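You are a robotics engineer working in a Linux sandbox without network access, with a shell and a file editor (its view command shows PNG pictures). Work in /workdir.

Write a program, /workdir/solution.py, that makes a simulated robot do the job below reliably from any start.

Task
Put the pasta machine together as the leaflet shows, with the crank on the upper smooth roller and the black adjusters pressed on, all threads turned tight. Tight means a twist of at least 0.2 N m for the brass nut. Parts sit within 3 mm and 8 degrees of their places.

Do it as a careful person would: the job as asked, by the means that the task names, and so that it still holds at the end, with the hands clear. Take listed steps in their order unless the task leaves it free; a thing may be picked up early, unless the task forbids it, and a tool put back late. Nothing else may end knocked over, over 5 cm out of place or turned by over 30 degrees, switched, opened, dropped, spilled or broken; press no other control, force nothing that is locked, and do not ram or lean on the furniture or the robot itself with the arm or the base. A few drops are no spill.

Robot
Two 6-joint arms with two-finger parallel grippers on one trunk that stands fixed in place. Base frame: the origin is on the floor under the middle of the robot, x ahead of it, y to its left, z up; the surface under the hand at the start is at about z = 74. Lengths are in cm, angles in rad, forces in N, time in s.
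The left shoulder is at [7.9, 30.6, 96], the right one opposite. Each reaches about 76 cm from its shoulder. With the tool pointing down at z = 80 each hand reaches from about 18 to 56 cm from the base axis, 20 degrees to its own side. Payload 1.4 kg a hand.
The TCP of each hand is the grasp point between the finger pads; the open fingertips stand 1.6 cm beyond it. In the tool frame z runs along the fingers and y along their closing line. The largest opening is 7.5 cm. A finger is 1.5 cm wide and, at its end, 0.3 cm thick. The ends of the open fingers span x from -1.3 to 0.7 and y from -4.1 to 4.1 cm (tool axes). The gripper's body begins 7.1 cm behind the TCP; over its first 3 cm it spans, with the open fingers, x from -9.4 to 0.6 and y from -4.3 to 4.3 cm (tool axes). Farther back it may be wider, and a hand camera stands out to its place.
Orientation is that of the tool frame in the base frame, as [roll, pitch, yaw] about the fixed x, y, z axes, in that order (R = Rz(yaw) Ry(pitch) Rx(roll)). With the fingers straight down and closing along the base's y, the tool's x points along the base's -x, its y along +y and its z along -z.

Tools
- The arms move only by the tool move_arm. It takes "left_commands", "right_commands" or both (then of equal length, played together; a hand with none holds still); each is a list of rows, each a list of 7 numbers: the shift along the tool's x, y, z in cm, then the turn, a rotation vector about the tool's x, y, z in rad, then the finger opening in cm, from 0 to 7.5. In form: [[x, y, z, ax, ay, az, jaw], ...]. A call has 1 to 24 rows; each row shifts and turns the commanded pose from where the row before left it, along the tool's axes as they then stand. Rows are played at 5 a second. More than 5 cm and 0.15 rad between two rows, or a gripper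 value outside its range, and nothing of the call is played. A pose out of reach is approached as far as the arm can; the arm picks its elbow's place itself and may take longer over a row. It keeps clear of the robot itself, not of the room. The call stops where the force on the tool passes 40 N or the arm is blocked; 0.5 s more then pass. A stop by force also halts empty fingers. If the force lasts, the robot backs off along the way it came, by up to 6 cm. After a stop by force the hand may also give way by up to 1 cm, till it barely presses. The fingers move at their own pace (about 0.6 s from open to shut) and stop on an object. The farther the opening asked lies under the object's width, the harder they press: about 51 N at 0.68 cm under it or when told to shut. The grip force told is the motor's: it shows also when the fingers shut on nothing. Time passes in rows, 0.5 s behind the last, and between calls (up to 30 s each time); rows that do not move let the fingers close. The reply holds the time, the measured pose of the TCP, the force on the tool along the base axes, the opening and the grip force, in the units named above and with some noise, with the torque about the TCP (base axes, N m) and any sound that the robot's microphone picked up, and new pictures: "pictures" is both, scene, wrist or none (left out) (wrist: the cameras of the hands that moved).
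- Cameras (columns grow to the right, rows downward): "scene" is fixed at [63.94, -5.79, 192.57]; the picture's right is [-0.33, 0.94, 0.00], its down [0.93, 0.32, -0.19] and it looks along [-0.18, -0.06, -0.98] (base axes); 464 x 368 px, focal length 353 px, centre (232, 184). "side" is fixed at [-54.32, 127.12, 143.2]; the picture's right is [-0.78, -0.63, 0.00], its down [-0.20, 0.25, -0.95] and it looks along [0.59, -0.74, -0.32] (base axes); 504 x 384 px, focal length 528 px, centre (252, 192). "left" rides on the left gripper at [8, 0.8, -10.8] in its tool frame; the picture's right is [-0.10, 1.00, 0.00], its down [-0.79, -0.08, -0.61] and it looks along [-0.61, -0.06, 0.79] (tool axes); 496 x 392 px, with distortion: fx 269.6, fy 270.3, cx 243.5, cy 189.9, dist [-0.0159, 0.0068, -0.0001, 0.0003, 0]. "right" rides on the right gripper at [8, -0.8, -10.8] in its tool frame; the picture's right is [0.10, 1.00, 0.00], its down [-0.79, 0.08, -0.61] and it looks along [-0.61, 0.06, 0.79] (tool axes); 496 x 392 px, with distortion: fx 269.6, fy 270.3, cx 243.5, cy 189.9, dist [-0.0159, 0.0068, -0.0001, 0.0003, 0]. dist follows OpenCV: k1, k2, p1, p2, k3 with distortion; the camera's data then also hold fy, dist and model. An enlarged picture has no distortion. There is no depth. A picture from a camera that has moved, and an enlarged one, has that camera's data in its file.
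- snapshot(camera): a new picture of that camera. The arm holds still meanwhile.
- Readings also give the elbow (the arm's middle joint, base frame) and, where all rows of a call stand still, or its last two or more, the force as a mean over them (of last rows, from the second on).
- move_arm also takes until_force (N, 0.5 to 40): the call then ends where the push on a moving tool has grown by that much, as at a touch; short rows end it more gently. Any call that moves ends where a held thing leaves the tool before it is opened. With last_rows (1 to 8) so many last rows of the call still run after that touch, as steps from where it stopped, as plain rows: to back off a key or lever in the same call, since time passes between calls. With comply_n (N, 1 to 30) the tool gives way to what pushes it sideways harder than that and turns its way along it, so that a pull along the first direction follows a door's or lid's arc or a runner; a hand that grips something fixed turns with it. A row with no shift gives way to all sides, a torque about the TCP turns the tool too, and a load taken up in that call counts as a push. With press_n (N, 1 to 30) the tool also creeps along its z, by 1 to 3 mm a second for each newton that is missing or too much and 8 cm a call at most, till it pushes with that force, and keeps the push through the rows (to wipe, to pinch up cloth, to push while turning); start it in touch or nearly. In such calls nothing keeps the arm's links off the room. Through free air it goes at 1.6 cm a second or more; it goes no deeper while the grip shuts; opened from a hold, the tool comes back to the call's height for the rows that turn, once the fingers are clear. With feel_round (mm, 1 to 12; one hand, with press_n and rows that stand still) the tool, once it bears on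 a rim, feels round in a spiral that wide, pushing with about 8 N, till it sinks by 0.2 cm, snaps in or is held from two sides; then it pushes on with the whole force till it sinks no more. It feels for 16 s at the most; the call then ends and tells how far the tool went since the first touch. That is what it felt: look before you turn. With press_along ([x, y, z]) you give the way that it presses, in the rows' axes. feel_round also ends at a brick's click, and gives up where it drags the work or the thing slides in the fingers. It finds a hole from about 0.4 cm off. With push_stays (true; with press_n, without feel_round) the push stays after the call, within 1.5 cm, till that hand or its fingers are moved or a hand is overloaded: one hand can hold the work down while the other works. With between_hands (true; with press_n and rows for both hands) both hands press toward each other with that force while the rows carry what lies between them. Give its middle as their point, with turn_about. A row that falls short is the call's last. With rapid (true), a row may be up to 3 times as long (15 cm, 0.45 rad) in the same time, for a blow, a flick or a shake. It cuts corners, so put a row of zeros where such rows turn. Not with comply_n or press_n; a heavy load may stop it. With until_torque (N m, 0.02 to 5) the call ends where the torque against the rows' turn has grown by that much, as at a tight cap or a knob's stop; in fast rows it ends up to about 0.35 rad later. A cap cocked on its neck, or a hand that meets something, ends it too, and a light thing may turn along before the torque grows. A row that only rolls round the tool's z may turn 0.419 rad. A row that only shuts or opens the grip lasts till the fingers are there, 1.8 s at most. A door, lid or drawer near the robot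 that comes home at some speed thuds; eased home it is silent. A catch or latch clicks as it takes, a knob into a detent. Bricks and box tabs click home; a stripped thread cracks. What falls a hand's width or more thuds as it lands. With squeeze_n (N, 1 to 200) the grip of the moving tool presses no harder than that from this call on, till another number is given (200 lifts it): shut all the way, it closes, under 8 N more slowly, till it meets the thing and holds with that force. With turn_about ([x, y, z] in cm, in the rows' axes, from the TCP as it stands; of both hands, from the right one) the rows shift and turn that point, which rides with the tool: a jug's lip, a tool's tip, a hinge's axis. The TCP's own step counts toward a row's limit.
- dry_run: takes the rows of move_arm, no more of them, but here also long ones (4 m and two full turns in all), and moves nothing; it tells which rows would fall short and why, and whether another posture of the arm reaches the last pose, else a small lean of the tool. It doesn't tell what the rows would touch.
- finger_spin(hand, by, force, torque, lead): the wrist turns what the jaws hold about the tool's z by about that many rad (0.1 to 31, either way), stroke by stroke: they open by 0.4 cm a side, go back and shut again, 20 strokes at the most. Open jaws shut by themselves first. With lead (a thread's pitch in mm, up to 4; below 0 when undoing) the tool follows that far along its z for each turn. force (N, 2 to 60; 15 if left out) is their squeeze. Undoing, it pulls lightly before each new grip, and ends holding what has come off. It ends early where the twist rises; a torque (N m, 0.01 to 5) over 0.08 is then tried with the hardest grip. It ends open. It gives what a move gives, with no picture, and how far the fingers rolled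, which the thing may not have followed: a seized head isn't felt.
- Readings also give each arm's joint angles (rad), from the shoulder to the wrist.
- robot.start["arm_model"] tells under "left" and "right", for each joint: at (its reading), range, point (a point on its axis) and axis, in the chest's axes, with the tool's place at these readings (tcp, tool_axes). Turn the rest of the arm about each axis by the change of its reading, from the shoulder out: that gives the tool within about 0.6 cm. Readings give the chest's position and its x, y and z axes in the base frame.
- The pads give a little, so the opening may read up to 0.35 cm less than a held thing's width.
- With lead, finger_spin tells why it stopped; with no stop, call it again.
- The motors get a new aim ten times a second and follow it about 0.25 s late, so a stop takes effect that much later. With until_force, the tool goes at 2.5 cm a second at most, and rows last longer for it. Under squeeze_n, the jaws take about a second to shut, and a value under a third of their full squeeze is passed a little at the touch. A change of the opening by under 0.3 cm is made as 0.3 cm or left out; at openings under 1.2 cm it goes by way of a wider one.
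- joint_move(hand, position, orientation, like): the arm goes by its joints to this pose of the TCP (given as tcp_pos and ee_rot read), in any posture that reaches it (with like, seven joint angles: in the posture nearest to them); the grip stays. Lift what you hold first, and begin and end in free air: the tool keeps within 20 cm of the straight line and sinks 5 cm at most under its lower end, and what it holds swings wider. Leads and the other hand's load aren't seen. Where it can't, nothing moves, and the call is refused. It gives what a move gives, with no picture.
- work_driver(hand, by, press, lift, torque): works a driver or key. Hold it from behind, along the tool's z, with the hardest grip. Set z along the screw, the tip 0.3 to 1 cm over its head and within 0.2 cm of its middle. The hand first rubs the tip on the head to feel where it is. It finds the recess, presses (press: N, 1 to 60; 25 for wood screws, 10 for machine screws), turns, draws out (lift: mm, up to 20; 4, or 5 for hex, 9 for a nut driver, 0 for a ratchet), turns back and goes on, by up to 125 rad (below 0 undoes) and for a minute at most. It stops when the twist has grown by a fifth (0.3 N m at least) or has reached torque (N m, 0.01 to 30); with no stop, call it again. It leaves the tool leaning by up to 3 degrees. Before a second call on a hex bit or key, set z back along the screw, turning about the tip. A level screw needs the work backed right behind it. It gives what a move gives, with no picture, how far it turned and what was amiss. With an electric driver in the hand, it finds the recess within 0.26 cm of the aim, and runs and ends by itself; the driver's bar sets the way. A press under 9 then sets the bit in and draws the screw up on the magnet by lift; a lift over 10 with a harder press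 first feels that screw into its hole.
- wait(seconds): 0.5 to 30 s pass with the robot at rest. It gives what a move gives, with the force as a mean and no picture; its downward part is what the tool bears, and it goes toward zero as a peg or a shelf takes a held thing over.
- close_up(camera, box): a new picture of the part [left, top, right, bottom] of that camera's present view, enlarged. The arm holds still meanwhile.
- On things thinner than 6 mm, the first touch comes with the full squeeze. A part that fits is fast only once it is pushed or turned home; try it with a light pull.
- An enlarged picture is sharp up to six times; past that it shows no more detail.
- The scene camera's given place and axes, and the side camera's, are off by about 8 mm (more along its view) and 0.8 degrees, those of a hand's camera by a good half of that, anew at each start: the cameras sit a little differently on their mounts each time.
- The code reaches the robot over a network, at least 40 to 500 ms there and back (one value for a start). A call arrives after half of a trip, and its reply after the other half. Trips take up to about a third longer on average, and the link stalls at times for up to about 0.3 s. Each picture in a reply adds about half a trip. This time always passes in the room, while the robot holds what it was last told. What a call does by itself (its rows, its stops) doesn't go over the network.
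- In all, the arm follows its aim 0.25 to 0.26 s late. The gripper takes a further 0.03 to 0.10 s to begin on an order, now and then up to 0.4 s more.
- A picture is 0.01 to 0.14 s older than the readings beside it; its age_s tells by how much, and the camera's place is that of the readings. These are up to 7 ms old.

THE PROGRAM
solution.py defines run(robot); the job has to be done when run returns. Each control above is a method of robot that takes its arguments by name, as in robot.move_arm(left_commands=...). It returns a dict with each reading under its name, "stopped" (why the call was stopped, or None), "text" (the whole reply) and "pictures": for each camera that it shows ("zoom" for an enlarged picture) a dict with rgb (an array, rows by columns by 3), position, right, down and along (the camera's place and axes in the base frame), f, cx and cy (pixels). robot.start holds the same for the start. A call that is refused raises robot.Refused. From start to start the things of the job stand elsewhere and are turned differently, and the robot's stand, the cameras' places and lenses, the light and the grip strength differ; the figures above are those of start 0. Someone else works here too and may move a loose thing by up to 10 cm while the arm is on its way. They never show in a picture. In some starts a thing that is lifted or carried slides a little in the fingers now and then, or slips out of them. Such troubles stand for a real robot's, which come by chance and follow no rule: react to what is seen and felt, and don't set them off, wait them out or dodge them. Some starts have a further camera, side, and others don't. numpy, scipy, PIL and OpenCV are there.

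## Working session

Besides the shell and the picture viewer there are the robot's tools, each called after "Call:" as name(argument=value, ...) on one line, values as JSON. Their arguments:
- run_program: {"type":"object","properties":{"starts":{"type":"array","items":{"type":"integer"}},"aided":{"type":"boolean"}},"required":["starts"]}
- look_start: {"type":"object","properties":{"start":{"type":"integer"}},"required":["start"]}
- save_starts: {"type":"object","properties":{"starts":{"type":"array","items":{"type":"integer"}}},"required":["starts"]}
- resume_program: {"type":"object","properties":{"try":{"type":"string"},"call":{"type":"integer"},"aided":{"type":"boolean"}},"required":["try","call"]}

Start 0 reads:
time: 0.0
left_tcp_pos: [29.94, 39.43, 95.58]
left_ee_rot: [3.131, -0.033, -3.126]
left_wrist_force: [-0.4, -0.5, -0.7]
left_moment: [-0.01, -0.03, 0.0]
left_grip_width: 7.5
left_finger_force: 0.0
left_joint angles: [-0.312, 0.133, 0.0, 1.785, 1.251, 1.59, -0.297]
left_elbow: [11.19, 31.69, 122.18]
right_tcp_pos: [34.49, -25.32, 98.2]
right_ee_rot: [3.136, 0.009, -3.136]
right_wrist_force: [0.3, -0.9, -0.7]
right_moment: [-0.04, 0.01, -0.01]
right_grip_width: 7.5
right_finger_force: 0.0
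right_joint angles: [0.14, 0.22, 0.0, 1.571, 1.342, 1.566, 0.134]
right_elbow: [13.71, -28.89, 121.79]
chest position: [-0.01, 0.0, 96.0]
chest axes: [[1.0, 0.0, 0.0], [0.0, 1.0, 0.0], [0.0, 0.0, 1.0]]
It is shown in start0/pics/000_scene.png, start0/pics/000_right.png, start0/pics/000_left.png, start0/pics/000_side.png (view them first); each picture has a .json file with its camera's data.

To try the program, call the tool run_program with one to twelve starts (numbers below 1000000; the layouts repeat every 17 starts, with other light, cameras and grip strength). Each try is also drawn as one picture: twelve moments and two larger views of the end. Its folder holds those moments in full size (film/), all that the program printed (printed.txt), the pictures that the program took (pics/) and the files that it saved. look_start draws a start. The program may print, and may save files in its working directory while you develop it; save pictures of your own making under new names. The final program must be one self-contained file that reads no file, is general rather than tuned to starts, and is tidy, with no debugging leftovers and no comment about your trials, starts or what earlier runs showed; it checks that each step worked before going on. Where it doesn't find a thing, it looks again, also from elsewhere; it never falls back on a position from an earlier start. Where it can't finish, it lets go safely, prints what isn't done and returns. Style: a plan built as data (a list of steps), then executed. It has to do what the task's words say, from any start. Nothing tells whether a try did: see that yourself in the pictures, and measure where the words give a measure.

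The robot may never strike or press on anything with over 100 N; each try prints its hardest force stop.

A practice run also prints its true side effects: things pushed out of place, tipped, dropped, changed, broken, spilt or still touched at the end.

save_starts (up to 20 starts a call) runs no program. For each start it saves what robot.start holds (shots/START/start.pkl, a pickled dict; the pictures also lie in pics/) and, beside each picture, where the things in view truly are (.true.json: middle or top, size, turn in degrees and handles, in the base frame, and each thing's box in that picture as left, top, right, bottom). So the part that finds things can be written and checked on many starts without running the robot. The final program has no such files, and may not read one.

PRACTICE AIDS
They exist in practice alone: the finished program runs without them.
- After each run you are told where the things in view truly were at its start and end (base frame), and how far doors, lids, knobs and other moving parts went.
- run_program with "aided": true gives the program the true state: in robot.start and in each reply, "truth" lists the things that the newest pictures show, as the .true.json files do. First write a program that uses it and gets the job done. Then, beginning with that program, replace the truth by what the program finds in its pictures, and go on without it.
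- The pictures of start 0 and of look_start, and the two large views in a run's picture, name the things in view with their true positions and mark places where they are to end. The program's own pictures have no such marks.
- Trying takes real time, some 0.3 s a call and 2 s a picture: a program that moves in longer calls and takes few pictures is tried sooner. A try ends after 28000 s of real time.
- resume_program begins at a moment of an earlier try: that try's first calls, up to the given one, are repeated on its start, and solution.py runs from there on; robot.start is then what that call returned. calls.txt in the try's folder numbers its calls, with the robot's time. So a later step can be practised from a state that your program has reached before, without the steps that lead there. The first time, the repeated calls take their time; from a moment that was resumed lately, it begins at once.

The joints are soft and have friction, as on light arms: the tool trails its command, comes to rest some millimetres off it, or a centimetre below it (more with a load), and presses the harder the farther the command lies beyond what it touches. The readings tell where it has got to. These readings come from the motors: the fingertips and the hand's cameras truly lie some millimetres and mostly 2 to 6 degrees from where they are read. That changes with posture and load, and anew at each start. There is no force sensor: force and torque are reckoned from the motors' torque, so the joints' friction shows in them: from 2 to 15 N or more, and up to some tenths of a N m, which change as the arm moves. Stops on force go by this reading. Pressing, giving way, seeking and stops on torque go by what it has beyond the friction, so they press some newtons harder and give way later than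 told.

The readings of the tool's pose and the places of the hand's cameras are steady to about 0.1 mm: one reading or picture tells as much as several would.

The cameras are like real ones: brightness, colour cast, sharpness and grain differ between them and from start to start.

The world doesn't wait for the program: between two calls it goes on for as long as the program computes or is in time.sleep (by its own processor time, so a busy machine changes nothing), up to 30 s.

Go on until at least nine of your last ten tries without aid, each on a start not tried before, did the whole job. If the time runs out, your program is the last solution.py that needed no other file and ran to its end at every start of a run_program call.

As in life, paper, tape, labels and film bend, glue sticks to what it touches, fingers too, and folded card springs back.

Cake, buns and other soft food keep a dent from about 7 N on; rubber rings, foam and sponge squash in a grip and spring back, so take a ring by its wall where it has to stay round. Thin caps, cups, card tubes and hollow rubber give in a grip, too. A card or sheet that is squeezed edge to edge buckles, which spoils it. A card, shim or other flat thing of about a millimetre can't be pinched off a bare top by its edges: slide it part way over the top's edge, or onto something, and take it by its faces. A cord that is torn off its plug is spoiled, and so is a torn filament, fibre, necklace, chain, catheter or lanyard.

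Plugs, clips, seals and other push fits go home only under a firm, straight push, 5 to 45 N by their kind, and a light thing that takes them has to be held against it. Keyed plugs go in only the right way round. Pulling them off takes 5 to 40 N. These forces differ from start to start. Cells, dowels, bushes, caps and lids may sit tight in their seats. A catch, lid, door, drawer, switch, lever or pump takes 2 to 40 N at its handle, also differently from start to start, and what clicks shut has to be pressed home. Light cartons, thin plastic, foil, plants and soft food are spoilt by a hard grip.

```bash
cd /workdir; ls -laR . | head -60; for f in start0/pics/*.json; do echo $f; cat $f; echo; done; nproc; free -g; python3 -V; pip list 2>/dev/null
```

```text
.:
total 16
drwxr-xr-x  4 agent agent 4096 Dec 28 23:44 .
drwxr-xr-x 22 root  root  4096 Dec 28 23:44 ..
drwxr-xr-x  2 agent agent 4096 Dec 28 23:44 pics
drwxr-xr-x  3 agent agent 4096 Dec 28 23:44 start0

./pics:
total 8
drwxr-xr-x 2 agent agent 4096 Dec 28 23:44 .
drwxr-xr-x 4 agent agent 4096 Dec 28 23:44 ..

./start0:
total 12
drwxr-xr-x 3 agent agent 4096 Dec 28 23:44 .
drwxr-xr-x 4 agent agent 4096 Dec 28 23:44 ..
drwxr-xr-x 2 agent agent 4096 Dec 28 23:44 pics

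./start0/pics:
total 1112
drwxr-xr-x 2 agent agent   4096 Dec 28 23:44 .
drwxr-xr-x 3 agent agent   4096 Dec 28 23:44 ..
-rw-r--r-- 1 agent agent    274 Jan  1  1970 000_left.json
-rw-r--r-- 1 agent agent 287717 Jan  1  1970 000_left.png
-rw-r--r-- 1 agent agent    275 Jan  1  1970 000_right.json
-rw-r--r-- 1 agent agent 266430 Jan  1  1970 000_right.png
-rw-r--r-- 1 agent agent    194 Jan  1  1970 000_scene.json
-rw-r--r-- 1 agent agent 295534 Jan  1  1970 000_scene.png
-rw-r--r-- 1 agent agent    198 Jan  1  1970 000_side.json
-rw-r--r-- 1 agent agent 252462 Jan  1  1970 000_side.png
start0/pics/000_left.json
{"position": [22.28, 39.88, 106.7], "right": [0.0811, 0.9967, 0.0066], "down": [0.808, -0.0696, 0.5851], "along": [0.5837, -0.0421, -0.8108], "f": 269.6, "cx": 243.5, "cy": 189.9, "fy": 270.3, "dist": [-0.0159, 0.0068, -0.0001, 0.0003, 0], "model": "radial", "age_s": 0.035}
start0/pics/000_right.json
{"position": [26.47, -26.2, 108.95], "right": [-0.1036, 0.9946, 0.0046], "down": [0.7805, 0.0785, 0.6202], "along": [0.6165, 0.0679, -0.7843], "f": 269.6, "cx": 243.5, "cy": 189.9, "fy": 270.3, "dist": [-0.0159, 0.0068, -0.0001, 0.0003, 0], "model": "radial", "age_s": 0.017}
start0/pics/000_scene.json
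{"position": [63.94, -5.79, 192.57], "right": [-0.3272, 0.945, 0.0], "down": [0.928, 0.3213, -0.1885], "along": [-0.1782, -0.0617, -0.9821], "f": 352.9, "cx": 232.0, "cy": 184.0, "age_s": 0.117}
start0/pics/000_side.json
{"position": [-54.32, 127.12, 143.2], "right": [-0.7784, -0.6278, 0.0], "down": [-0.2012, 0.2495, -0.9472], "along": [0.5946, -0.7373, -0.3205], "f": 527.5, "cx": 252.0, "cy": 192.0, "age_s": 0.064}
2
               total        used        free      shared  buff/cache   available
Mem:               3           0           3           0           0           3
Swap:              0           0           0
Python 3.13.15
```

View /workdir/start0/pics/000_scene.png

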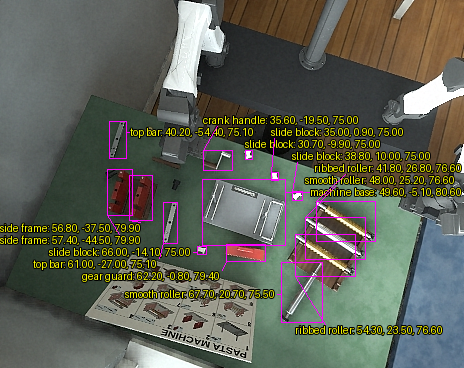

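View /workdir/start0/pics/000_right.png

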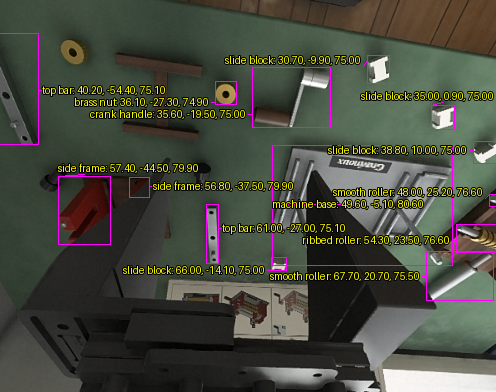

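View /workdir/start0/pics/000_left.png

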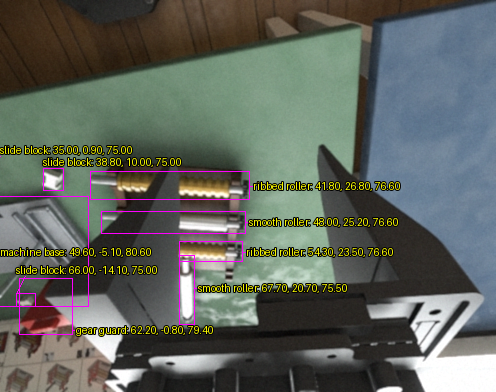

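View /workdir/start0/pics/000_side.png

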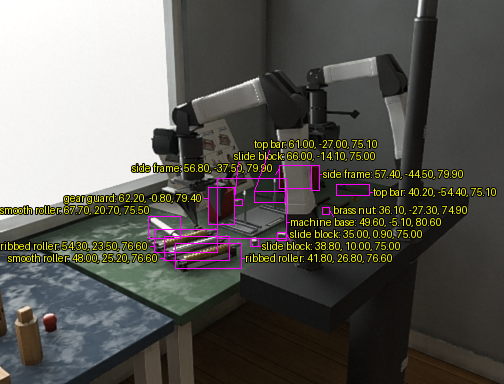

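Call:
save_starts(starts=[0,1,2,3,4,5,6,7,8,9,10,11,12,13,14,15,16])

```text
shots/0: start.pkl, pics/000_scene.true.json, pics/000_right.true.json, pics/000_left.true.json, pics/000_side.true.json
shots/1: start.pkl, pics/000_scene.true.json, pics/000_right.true.json, pics/000_left.true.json, pics/000_side.true.json
shots/2: start.pkl, pics/000_scene.true.json, pics/000_right.true.json, pics/000_left.true.json, pics/000_side.true.json
shots/3: start.pkl, pics/000_scene.true.json, pics/000_right.true.json, pics/000_left.true.json, pics/000_side.true.json
shots/4: start.pkl, pics/000_scene.true.json, pics/000_right.true.json, pics/000_left.true.json, pics/000_side.true.json
shots/5: start.pkl, pics/000_scene.true.json, pics/000_right.true.json, pics/000_left.true.json, pics/000_side.true.json
shots/6: start.pkl, pics/000_scene.true.json, pics/000_right.true.json, pics/000_left.true.json, pics/000_side.true.json
shots/7: start.pkl, pics/000_scene.true.json, pics/000_right.true.json, pics/000_left.true.json, pics/000_side.true.json
shots/8: start.pkl, pics/000_scene.true.json, pics/000_right.true.json, pics/000_left.true.json, pics/000_side.true.json
shots/9: start.pkl, pics/000_scene.true.json, pics/000_right.true.json, pics/000_left.true.json, pics/000_side.true.json
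shots/10: start.pkl, pics/000_scene.true.json, pics/000_right.true.json, pics/000_left.true.json, pics/000_side.true.json
shots/11: start.pkl, pics/000_scene.true.json, pics/000_right.true.json, pics/000_left.true.json, pics/000_side.true.json
shots/12: start.pkl, pics/000_scene.true.json, pics/000_right.true.json, pics/000_left.true.json, pics/000_side.true.json
shots/13: start.pkl, pics/000_scene.true.json, pics/000_right.true.json, pics/000_left.true.json, pics/000_side.true.json
shots/14: start.pkl, pics/000_scene.true.json, pics/000_right.true.json, pics/000_left.true.json, pics/000_side.true.json
shots/15: start.pkl, pics/000_scene.true.json, pics/000_right.true.json, pics/000_left.true.json, pics/000_side.true.json
shots/16: start.pkl, pics/000_scene.true.json, pics/000_right.true.json, pics/000_left.true.json, pics/000_side.true.json
```

```bash
cd /workdir; cat > solution.py <<'E'
import numpy as np
from PIL import Image
def run(robot):
    print({k:(v if k not in('pictures',) else list(v)) for k,v in robot.start.items()})
    print([m for m in dir(robot) if not m.startswith('_')])
    for i,b in enumerate([[80,270,260,368],[85,275,165,345],[130,280,210,350],[180,290,260,365],[195,170,295,270],[100,160,190,240],[280,195,390,325],[150,130,250,210]]):
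        r=robot.close_up(camera='scene',box=b)
        print(r['text'])
        print(r['pictures']['zoom']['rgb'].shape)
E
python3 -c "import numpy,scipy,cv2,PIL;print(numpy.__version__,scipy.__version__,cv2.__version__,PIL.__version__)"; python3 -c "import torch" ; python3 -c "import matplotlib"; python3 -c "import mujoco"; which gcc cc g++
```

```text
2.3.5 1.16.1 4.12.0 12.3.0Traceback (most recent call last):
  File "<string>", line 1, in <module>
    import torch
ModuleNotFoundError: No module named 'torch'
Traceback (most recent call last):
  File "<string>", line 1, in <module>
    import matplotlib
ModuleNotFoundError: No module named 'matplotlib'
which: no gcc in (/usr/local/sbin:/usr/local/bin:/usr/sbin:/usr/bin:/sbin:/bin)
which: no cc in (/usr/local/sbin:/usr/local/bin:/usr/sbin:/usr/bin:/sbin:/bin)
which: no g++ in (/usr/local/sbin:/usr/local/bin:/usr/sbin:/usr/bin:/sbin:/bin)
```

Call:
run_program(starts=[0], aided=true)

```text
start 0: the program ran to its end; ended at 4 s after 8 calls; force stops 0; side effects: none; picture: runs/002_start0/film.png
truly, at the start (base frame, cm): machine base middle [49.6, -5.1, 80.6], turned -90.0 degrees; smooth roller middle [48.0, 25.2, 76.6], turned -105.0 degrees; ribbed roller middle [54.3, 23.5, 76.6], turned -105.0 degrees; smooth roller middle [67.7, 20.7, 75.5], turned 164.0 degrees; ribbed roller middle [41.8, 26.8, 76.6], turned -105.0 degrees; slide block middle [38.8, 10.0, 75.0], turned 142.0 degrees; slide block middle [30.7, -9.9, 75.0], turned -149.0 degrees; side frame middle [56.8, -37.5, 79.9], turned -85.0 degrees; top bar middle [40.2, -54.4, 75.1], turned -85.0 degrees; slide block middle [35.0, 0.9, 75.0], turned 29.0 degrees; slide block middle [66.0, -14.1, 75.0], turned 90.0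 degrees; side frame middle [57.4, -44.5, 79.9], turned -85.0 degrees; top bar middle [61.0, -27.0, 75.1], turned -83.0 degrees; gear guard middle [62.2, -0.8, 79.4], turned 9.0 degrees; crank handle middle [35.6, -19.5, 75.0], turned -92.0 degrees; brass nut middle [36.1, -27.3, 74.9], turned 113.0 degrees
truly, at the end (base frame, cm): machine base middle [49.6, -5.1, 80.6], turned -90.0 degrees; smooth roller middle [48.0, 25.2, 76.6], turned -105.0 degrees; ribbed roller middle [54.3, 23.5, 76.6], turned -105.0 degrees; smooth roller middle [67.7, 20.7, 75.5], turned 164.0 degrees; ribbed roller middle [41.8, 26.8, 76.6], turned -105.0 degrees; slide block middle [38.8, 10.0, 75.0], turned 142.0 degrees; slide block middle [30.7, -9.9, 75.0], turned -149.0 degrees; side frame middle [56.8, -37.5, 79.9], turned -85.0 degrees; top bar middle [40.2, -54.4, 75.1], turned -85.0 degrees; slide block middle [35.0, 0.9, 75.0], turned 29.0 degrees; slide block middle [66.0, -14.1, 75.0], turned 90.0 degrees; side frame middle [57.4, -44.5, 79.9], turned -85.0 degrees; top bar middle [61.0, -27.0, 75.1], turned -83.0 degrees; gear guard middle [62.2, -0.8, 79.4], turned 9.0 degrees; crank handle middle [35.6, -19.5, 75.0], turned -92.0 degrees; brass nut middle [36.1, -27.3, 74.9], turned 113.0 degrees
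ilt': 0, 'foot_top_z': [74.0, 76.2]}, {'name': 'gear guard', 'centre': [62.2, -0.8, 79.4], 'size': [3.2, 11.6, 10.8], 'yaw': 9.0, 'tilt': 0, 'foot_top_z': [74.0, 84.8]}, {'name': 'crank handle', 'centre': [35.6, -19.5, 75.0], 'size': [8.0, 2.0, 7.5], 'yaw': -92.0, 'tilt': 90, 'foot_top_z': [74.0, 76.0]}, {'name': 'brass nut', 'centre': [36.1, -27.3, 74.9], 'size': [2.5, 2.5, 1.9], 'yaw': 113.0, 'tilt': 0, 'foot_top_z': [74.0, 75.9]}], 'pictures': ['scene', 'right', 'left', 'side'], 'arm_model': {'left': {'at': [-0.31276, 0.13352, 0.0, 1.78547, 1.25175, 1.58982, -0.29636], 'range': [[-2.58309, 3.01942], [-1.53589, 2.05949], [0.0, 0.0], [0.03491, 3.05433], [-1.53589, 1.53589], [0.03491, 3.10669], [-2.05949, 2.05949]], 'point': [[6.0, 30.0, -4.09], [7.9, 30.61, 0.0], [7.9, 30.61, 0.0], [11.25, 31.69, 26.17], [35.11, 39.41, 23.45], [38.66, 40.56, 15.94], [34.78, 39.38, 12.52]], 'axis': [[0.0, 0.0, -1.0], [-0.3078, 0.9515, 0.0], [0.0, 0.0, 0.0], [-0.3078, 0.9515, 0.0], [-0.3078, 0.9515, 0.0], [0.9511, 0.3076, -0.029], [0.0334, -0.0092, 0.9994]], 'slides': [False, False, False, False, False, False, False], 'tcp': [29.95, 39.43, -0.42], 'tool_axes': [[-0.9993, -0.0163, 0.0333], [-0.016, 0.9998, 0.0097], [-0.0334, 0.0092, -0.9994]]}, 'right': {'at': [0.13963, 0.21991, 0.0, 1.56992, 1.34146, 1.56626, 0.13387], 'range': [[-2.58309, 3.01942], [-1.53589, 2.05949], [0.0, 0.0], [0.03491, 3.05433], [-1.53589, 1.53589], [0.03491, 3.10669], [-2.05949, 2.05949]], 'point': [[6.0, -30.0, -4.09], [7.98, -29.72, 0.0], [7.98, -29.72, 0.0], [13.69, -28.92, 25.76], [38.66, -25.4, 26.29], [42.64, -24.85, 18.93], [38.77, -25.38, 15.36]], 'axis': [[0.0, 0.0, 1.0], [-0.1393, 0.9903, 0.0], [0.0, 0.0, 0.0], [-0.1393, 0.9903, 0.0], [-0.1393, 0.9903, 0.0], [-0.9902, -0.1392, -0.0101], [0.0094, 0.0058, -0.9999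]], 'slides': [False, False, False, False, False, False, False], 'tcp': [34.49, -25.33, 2.22], 'tool_axes': [[-0.9999, -0.0058, -0.0094], [-0.0058, 1.0, 0.0058], [0.0094, 0.0058, -0.9999]]}}}
['Refused', 'start']
2.58 times; it has an f, cx and cy of its own
(368, 464, 3)
5.26 times; it has an f, cx and cy of its own
(368, 464, 3)
5.26 times; it has an f, cx and cy of its own
(368, 464, 3)
4.91 times; it has an f, cx and cy of its own
(368, 464, 3)
3.68 times; it has an f, cx and cy of its own
(368, 464, 3)
4.60 times; it has an f, cx and cy of its own
(368, 464, 3)
2.83 times; it has an f, cx and cy of its own
(368, 464, 3)
4.60 times; it has an f, cx and cy of its own
(368, 464, 3)
```

```bash
cd /workdir; ls -R runs/002_start0 | head -50; cat shots/0/pics/000_scene.true.json; echo; cat shots/0/pics/000_right.true.json | head -c 600
cat > mont.py <<'E'
import sys
from PIL import Image
def mont(files,out,cols=2,scale=1):
    ims=[Image.open(f).convert('RGB') if isinstance(f,str) else Image.fromarray(f) for f in files]
    ims=[i.resize((int(i.width*scale),int(i.height*scale)),Image.LANCZOS) for i in ims]
    w=max(i.width for i in ims);h=max(i.height for i in ims)
    rows=(len(ims)+cols-1)//cols
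    M=Image.new('RGB',(w*cols,h*rows))
    for k,i in enumerate(ims): M.paste(i,((k%cols)*w,(k//cols)*h))
    M.save(out)
if __name__=='__main__':
    mont(sys.argv[4:],sys.argv[1],int(sys.argv[2]),float(sys.argv[3]))
E
```

```text
runs/002_start0:
calls.txt
film
film.png
pics
printed.txt
solution.py

runs/002_start0/film:
00_0s.png
01_0s.png
02_0s.png
03_0s.png
04_0s.png
05_0s.png
06_4s.png
07_4s.png
08_4s.png
09_4s.png
10_4s.png
11_4s.png

runs/002_start0/pics:
000_left.json
000_left.png
000_right.json
000_right.png
000_scene.json
000_scene.png
000_side.json
000_side.png
001_zoom.json
001_zoom.png
002_zoom.json
002_zoom.png
003_zoom.json
003_zoom.png
004_zoom.json
004_zoom.png
005_zoom.json
005_zoom.png
006_zoom.json
006_zoom.png
007_zoom.json
007_zoom.png
008_zoom.json
008_zoom.png
{"time_s": 0.0, "things": [{"name": "machine base", "centre": [49.6, -5.1, 80.6], "size": [24.4, 15.0, 13.2], "yaw": -90.0, "tilt": 0, "foot_top_z": [74.0, 87.3], "box": [202, 179, 285, 245]}, {"name": "smooth roller", "centre": [48.0, 25.2, 76.6], "size": [21.3, 2.6, 2.6], "yaw": -105.0, "tilt": 0, "foot_top_z": [75.3, 77.9], "box": [305, 217, 365, 259]}, {"name": "ribbed roller", "centre": [54.3, 23.5, 76.6], "size": [21.3, 2.6, 2.6], "yaw": -105.0, "tilt": 0, "foot_top_z": [75.3, 77.9], "box": [295, 234, 355, 276]}, {"name": "smooth roller", "centre": [67.7, 20.7, 75.5], "size": [21.3, 2.6, 2.6], "yaw": 164.0, "tilt": 2, "foot_top_z": [73.9, 77.1], "box": [281, 262, 322, 322]}, {"name": "ribbed roller", "centre": [41.8, 26.8, 76.6], "size": [21.3, 2.6, 2.6], "yaw": -105.0, "tilt": 0, "foot_top_z": [75.3, 77.9], "box": [316, 201, 375, 241]}, {"name": "slide block", "centre": [38.8, 10.0, 75.0], "size": [2.4, 1.9, 2.0], "yaw": 142.0, "tilt": 0, "foot_top_z": [74.0, 76.0], "box": [292, 191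, 302, 200]}, {"name": "slide block", "centre": [30.7, -9.9, 75.0], "size": [2.4, 1.9, 2.0], "yaw": -149.0, "tilt": 0, "foot_top_z": [74.0, 76.0], "box": [245, 150, 252, 159]}, {"name": "side frame", "centre": [56.8, -37.5, 79.9], "size": [1.4, 13.2, 10.2], "yaw": -85.0, "tilt": 0, "foot_top_z": [74.8, 85.0], "box": [129, 175, 152, 220]}, {"name": "top bar", "centre": [40.2, -54.4, 75.1], "size": [1.6, 13.2, 2.2], "yaw": -85.0, "tilt": 0, "foot_top_z": [74.0, 76.2], "box": [109, 121, 126, 158]}, {"name": "slide block", "centre": [35.0, 0.9, 75.0], "size": [2.4, 1.9, 2.0], "yaw": 29.0, "tilt": 0, "foot_top_z": [74.0, 76.0], "box": [271, 172, 278, 180]}, {"name": "slide block", "centre": [66.0, -14.1, 75.0], "size": [2.4, 1.9, 2.0], "yaw": 90.0, "tilt": 0, "foot_top_z": [74.0, 76.0], "box": [197, 246, 206, 254]}, {"name": "side frame", "centre": [57.4, -44.5, 79.9], "size": [1.4, 13.2, 10.2], "yaw": -85.0, "tilt": 0, "foot_top_z": [74.8, 85.0], "box": [107, 169, 132, 215]}, {"name": "top bar", "centre": [61.0, -27.0, 75.1], "size": [1.6, 13.2, 2.2], "yaw": -83.0, "tilt": 0, "foot_top_z": [74.0, 76.2], "box": [163, 202, 177, 243]}, {"name": "gear guard", "centre": [62.2, -0.8, 79.4], "size": [3.2, 11.6, 10.8], "yaw": 9.0, "tilt": 0, "foot_top_z": [74.0, 84.8], "box": [226, 244, 265, 261]}, {"name": "crank handle", "centre": [35.6, -19.5, 75.0], "size": [8.0, 2.0, 7.5], "yaw": -92.0, "tilt": 90, "foot_top_z": [74.0, 76.0], "box": [203, 150, 232, 170]}, {"name": "brass nut", "centre": [36.1, -27.3, 74.9], "size": [2.5, 2.5, 1.9], "yaw": 113.0, "tilt": 0, "foot_top_z": [74.0, 75.9]}]}
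{"time_s": 0.0, "things": [{"name": "machine base", "centre": [49.6, -5.1, 80.6], "size": [24.4, 15.0, 13.2], "yaw": -90.0, "tilt": 0, "foot_top_z": [74.0, 87.3], "box": [272, 145, 452, 265]}, {"name": "smooth roller", "centre": [48.0, 25.2, 76.6], "size": [21.3, 2.6, 2.6], "yaw": -105.0, "tilt": 0, "foot_top_z": [75.3, 77.9], "box": [489, 194, 502, 206]}, {"name": "ribbed roller", "centre": [54.3, 23.5, 76.6], "size": [21.3, 2.6, 2.6], "yaw": -105.0, "tilt": 0, "foot_top_z": [75.3, 77.9], "box": [456, 224, 502, 252]}, {"name": "smooth roller", "centre": [67.7, 20.7, 75.5], "size": [21.3, 2.6,
```

```bash
cd /workdir; python3 - <<'E'
from PIL import Image
from mont import mont
import numpy as np
p='runs/002_start0/pics/'
mont([np.array(Image.open(p+'00%d_zoom.png'%i).convert('RGB').rotate(180)) for i in (1,2,3,4)],'/tmp/a.png',2,1.6)
mont([p+'00%d_zoom.png'%i for i in (5,6,7,8)],'/tmp/b.png',2,1.5)
E
```

```text
(no output)
```

View /tmp/a.png

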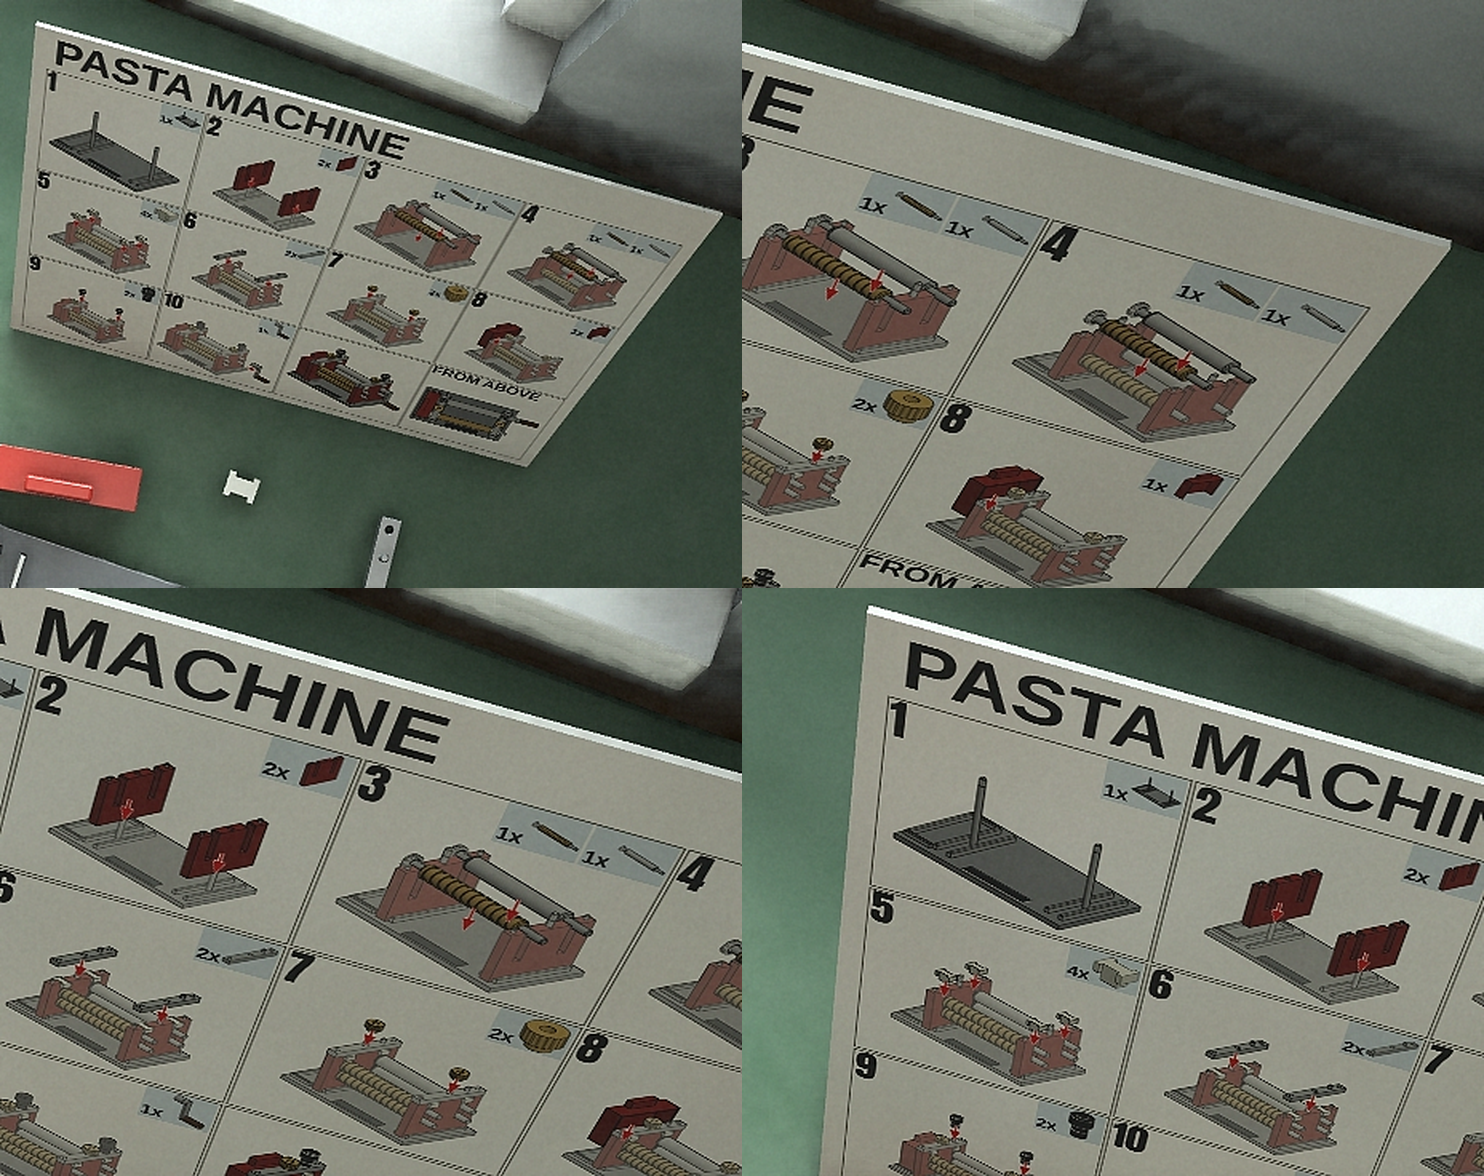

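View /tmp/b.png

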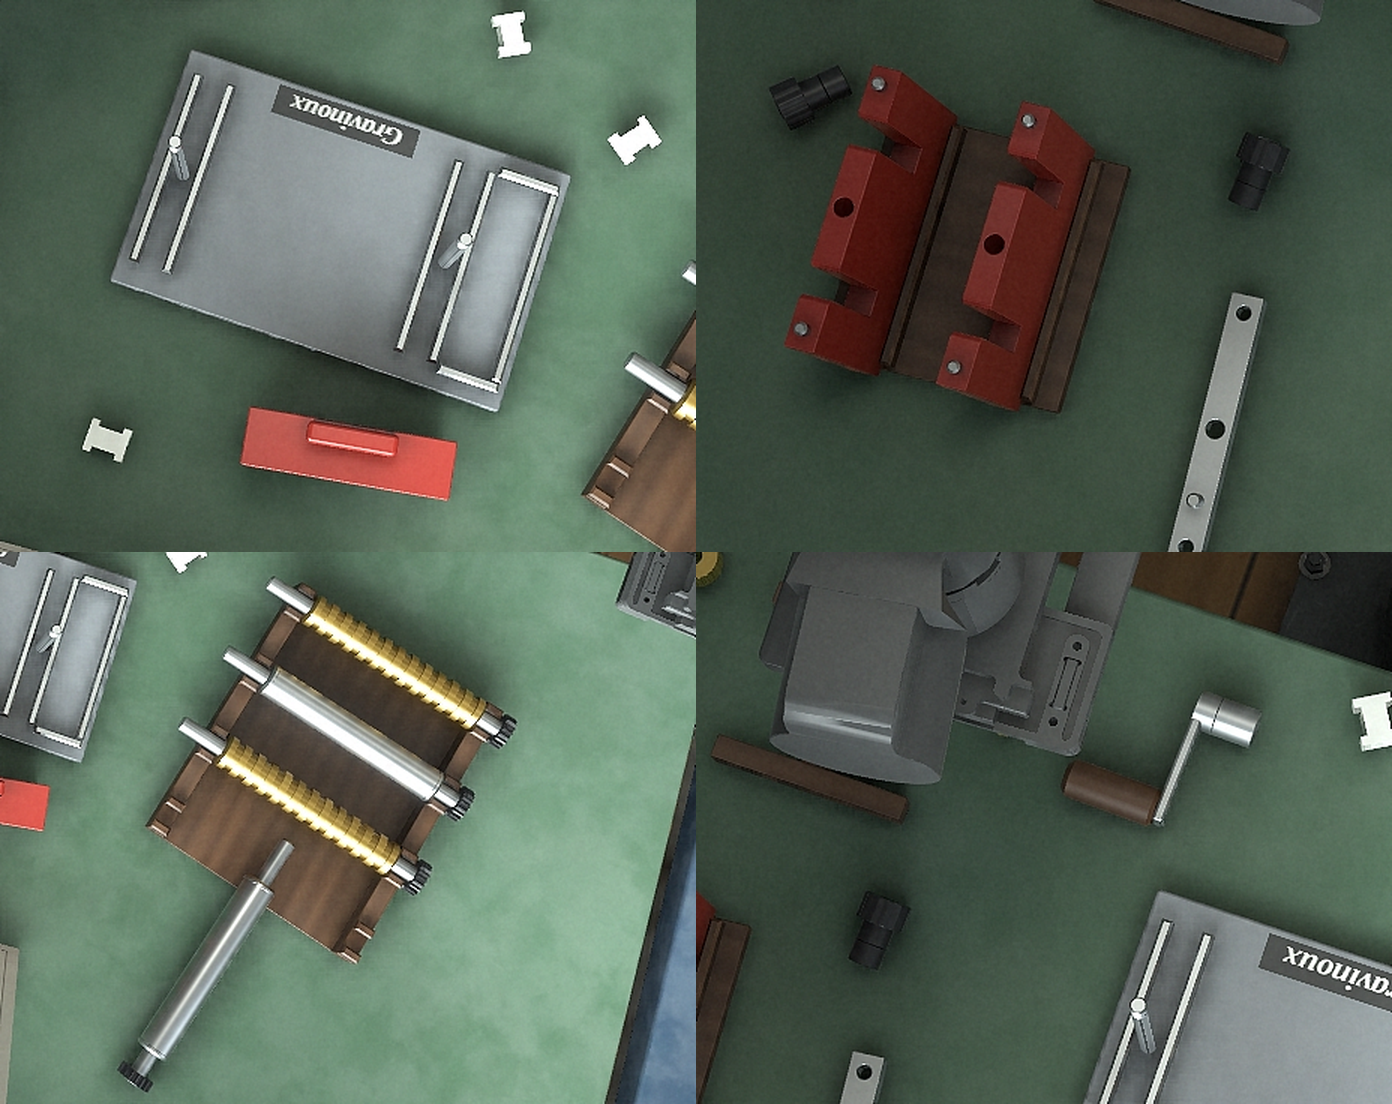

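```bash
cd /workdir; python3 mont.py /tmp/a.png 3 1.15 shots/{1,2,3,4,5,6,7,8,9}/pics/000_scene.png;  python3 mont.py /tmp/b.png 3 1.15 shots/{10,11,12,13,14,15,16}/pics/000_scene.png
python3 - <<'E'
import json,pickle,glob
for s in range(17):
    d=pickle.load(open(f'shots/{s}/start.pkl','rb'))
    T={}
    for f in glob.glob(f'shots/{s}/pics/*.true.json'):
        for t in json.load(open(f))['things']:
            T[(t['name'],tuple(t['centre']))]=t
    print(s,list(d['pictures']),d['pictures']['scene']['position'],d['pictures']['scene']['f'],d['pictures']['scene']['rgb'].shape,d['chest position'] if 'chest position' in d else [k for k in d if 'chest' in k],d['left_tcp_pos'],d['right_tcp_pos'])
    for k in sorted(T):
        t=T[k]
        if t['name']=='machine base': print('    ',t['centre'],t['size'],t['yaw'],t['foot_top_z'])
print(d.keys())
E
```

```text
0 ['scene', 'right', 'left', 'side'] [ 63.94  -5.79 192.57] 352.9 (368, 464, 3) [-0.01, 0.0, 96.0] [29.94, 39.43, 95.58] [34.49, -25.32, 98.2]
     [49.6, -5.1, 80.6] [24.4, 15.0, 13.2] -90.0 [74.0, 87.3]
1 ['scene', 'right', 'left', 'side'] [  5.1   10.63 223.38] 505.5 (368, 464, 3) [0.01, -0.02, 96.01] [29.85, 14.92, 99.5] [31.38, -11.28, 96.0]
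     [59.0, 14.0, 80.6] [24.4, 15.0, 13.2] -81.0 [74.0, 87.3]
2 ['scene', 'right', 'left', 'side'] [ 65.19   7.33 180.18] 388.8 (368, 464, 3) [-0.0, -0.01, 96.0] [26.68, 4.96, 99.2] [29.11, -26.88, 102.64]
     [45.5, 2.8, 80.6] [24.4, 15.0, 13.2] -90.0 [74.0, 87.3]
3 ['scene', 'right', 'left', 'side'] [  6.31 -11.89 220.44] 505.5 (368, 464, 3) [-0.01, 0.01, 95.98] [27.28, 43.98, 95.52] [34.12, -20.22, 95.8]
     [57.3, 5.9, 80.6] [24.4, 15.0, 13.2] -92.0 [74.0, 87.3]
4 ['scene', 'right', 'left', 'side'] [  8.1    9.03 186.77] 433.6 (368, 464, 3) [0.0, 0.0, 96.01] [27.19, 44.56, 95.54] [34.55, -19.16, 95.86]
     [45.9, 8.5, 80.6] [24.4, 15.0, 13.2] -90.0 [74.0, 87.3]
5 ['scene', 'right', 'left', 'side'] [ 23.91 -14.87 187.59] 413.4 (368, 464, 3) [-0.01, 0.0, 96.01] [30.18, 39.02, 95.66] [36.26, -30.49, 95.89]
     [51.3, -1.9, 80.6] [24.4, 15.0, 13.2] -90.0 [74.0, 87.3]
6 ['scene', 'right', 'left', 'side'] [ 11.8   -6.05 218.06] 505.5 (368, 464, 3) [-0.01, 0.01, 96.01] [26.82, 44.74, 100.12] [30.18, -14.16, 101.41]
     [51.9, 10.6, 80.6] [24.4, 15.0, 13.2] -89.0 [74.0, 87.3]
7 ['scene', 'right', 'left', 'side'] [ 27.69 -28.33 187.28] 369.2 (368, 464, 3) [0.01, 0.0, 96.0] [30.02, 39.24, 95.52] [31.89, -29.34, 98.24]
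     [51.4, -0.6, 80.6] [24.4, 15.0, 13.2] -91.0 [74.0, 87.3]
8 ['scene', 'right', 'left', 'side'] [  2.74   9.37 182.37] 409.4 (368, 464, 3) [0.0, 0.02, 95.99] [27.11, 44.51, 95.61] [30.35, -13.75, 95.93]
     [45.5, 7.8, 80.6] [24.4, 15.0, 13.2] -90.0 [74.0, 87.3]
9 ['scene', 'right', 'left', 'side'] [ 13.53   1.93 219.89] 505.5 (368, 464, 3) [0.0, -0.02, 96.01] [25.31, 9.73, 100.91] [26.38, -45.29, 95.6]
     [51.3, 11.0, 80.6] [24.4, 15.0, 13.2] -91.0 [74.0, 87.3]
10 ['scene', 'right', 'left', 'side'] [ 28.44 -20.   181.54] 385.4 (368, 464, 3) [0.01, -0.01, 96.0] [26.24, 45.78, 95.69] [30.37, -13.93, 98.54]
     [49.6, 11.0, 80.6] [24.4, 15.0, 13.2] -88.0 [74.0, 87.3]
11 ['scene', 'right', 'left', 'side'] [ 22.15  -9.25 188.93] 400.7 (368, 464, 3) [0.01, 0.0, 96.0] [30.45, 38.03, 95.6] [27.87, -31.24, 95.85]
     [49.9, -2.4, 80.6] [24.4, 15.0, 13.2] 91.0 [74.0, 87.3]
12 ['scene', 'right', 'left', 'side'] [ 17.8  -28.93 218.9 ] 505.5 (368, 464, 3) [0.0, 0.01, 96.02] [26.76, 45.7, 100.05] [25.63, -46.6, 99.73]
     [62.1, 6.4, 80.6] [24.4, 15.0, 13.2] 72.0 [74.0, 87.3]
13 ['scene', 'right', 'left', 'side'] [ 28.46  -6.59 187.22] 426.4 (368, 464, 3) [0.02, 0.0, 96.01] [27.91, 44.06, 101.64] [30.67, -13.46, 95.84]
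     [54.6, 2.0, 80.6] [24.4, 15.0, 13.2] -92.0 [74.0, 87.3]
14 ['scene', 'right', 'left', 'side'] [ 16.5   -6.13 227.84] 505.5 (368, 464, 3) [0.0, 0.01, 96.01] [32.6, 8.22, 95.97] [31.05, -24.7, 99.09]
     [55.4, 6.3, 80.6] [24.4, 15.0, 13.2] -89.0 [74.0, 87.3]
15 ['scene', 'right', 'left', 'side'] [  9.33  18.03 179.05] 397.2 (368, 464, 3) [-0.01, -0.01, 96.0] [28.59, 41.84, 95.73] [32.21, -23.02, 101.36]
     [49.9, 2.4, 80.6] [24.4, 15.0, 13.2] -91.0 [74.0, 87.3]
16 ['scene', 'right', 'left', 'side'] [  5.24  -5.96 221.59] 505.5 (368, 464, 3) [0.0, -0.01, 96.0] [28.26, 43.0, 95.69] [32.99, -22.24, 95.8]
     [55.3, 7.3, 80.6] [24.4, 15.0, 13.2] -88.0 [74.0, 87.3]
dict_keys(['stopped', 'text', 'time', 'left_tcp_pos', 'left_ee_rot', 'left_wrist_force', 'left_moment', 'left_grip_width', 'left_finger_force', 'left_joint angles', 'left_elbow', 'right_tcp_pos', 'right_ee_rot', 'right_wrist_force', 'right_moment', 'right_grip_width', 'right_finger_force', 'right_joint angles', 'right_elbow', 'chest position', 'chest axes', 'pictures', 'arm_model'])
```

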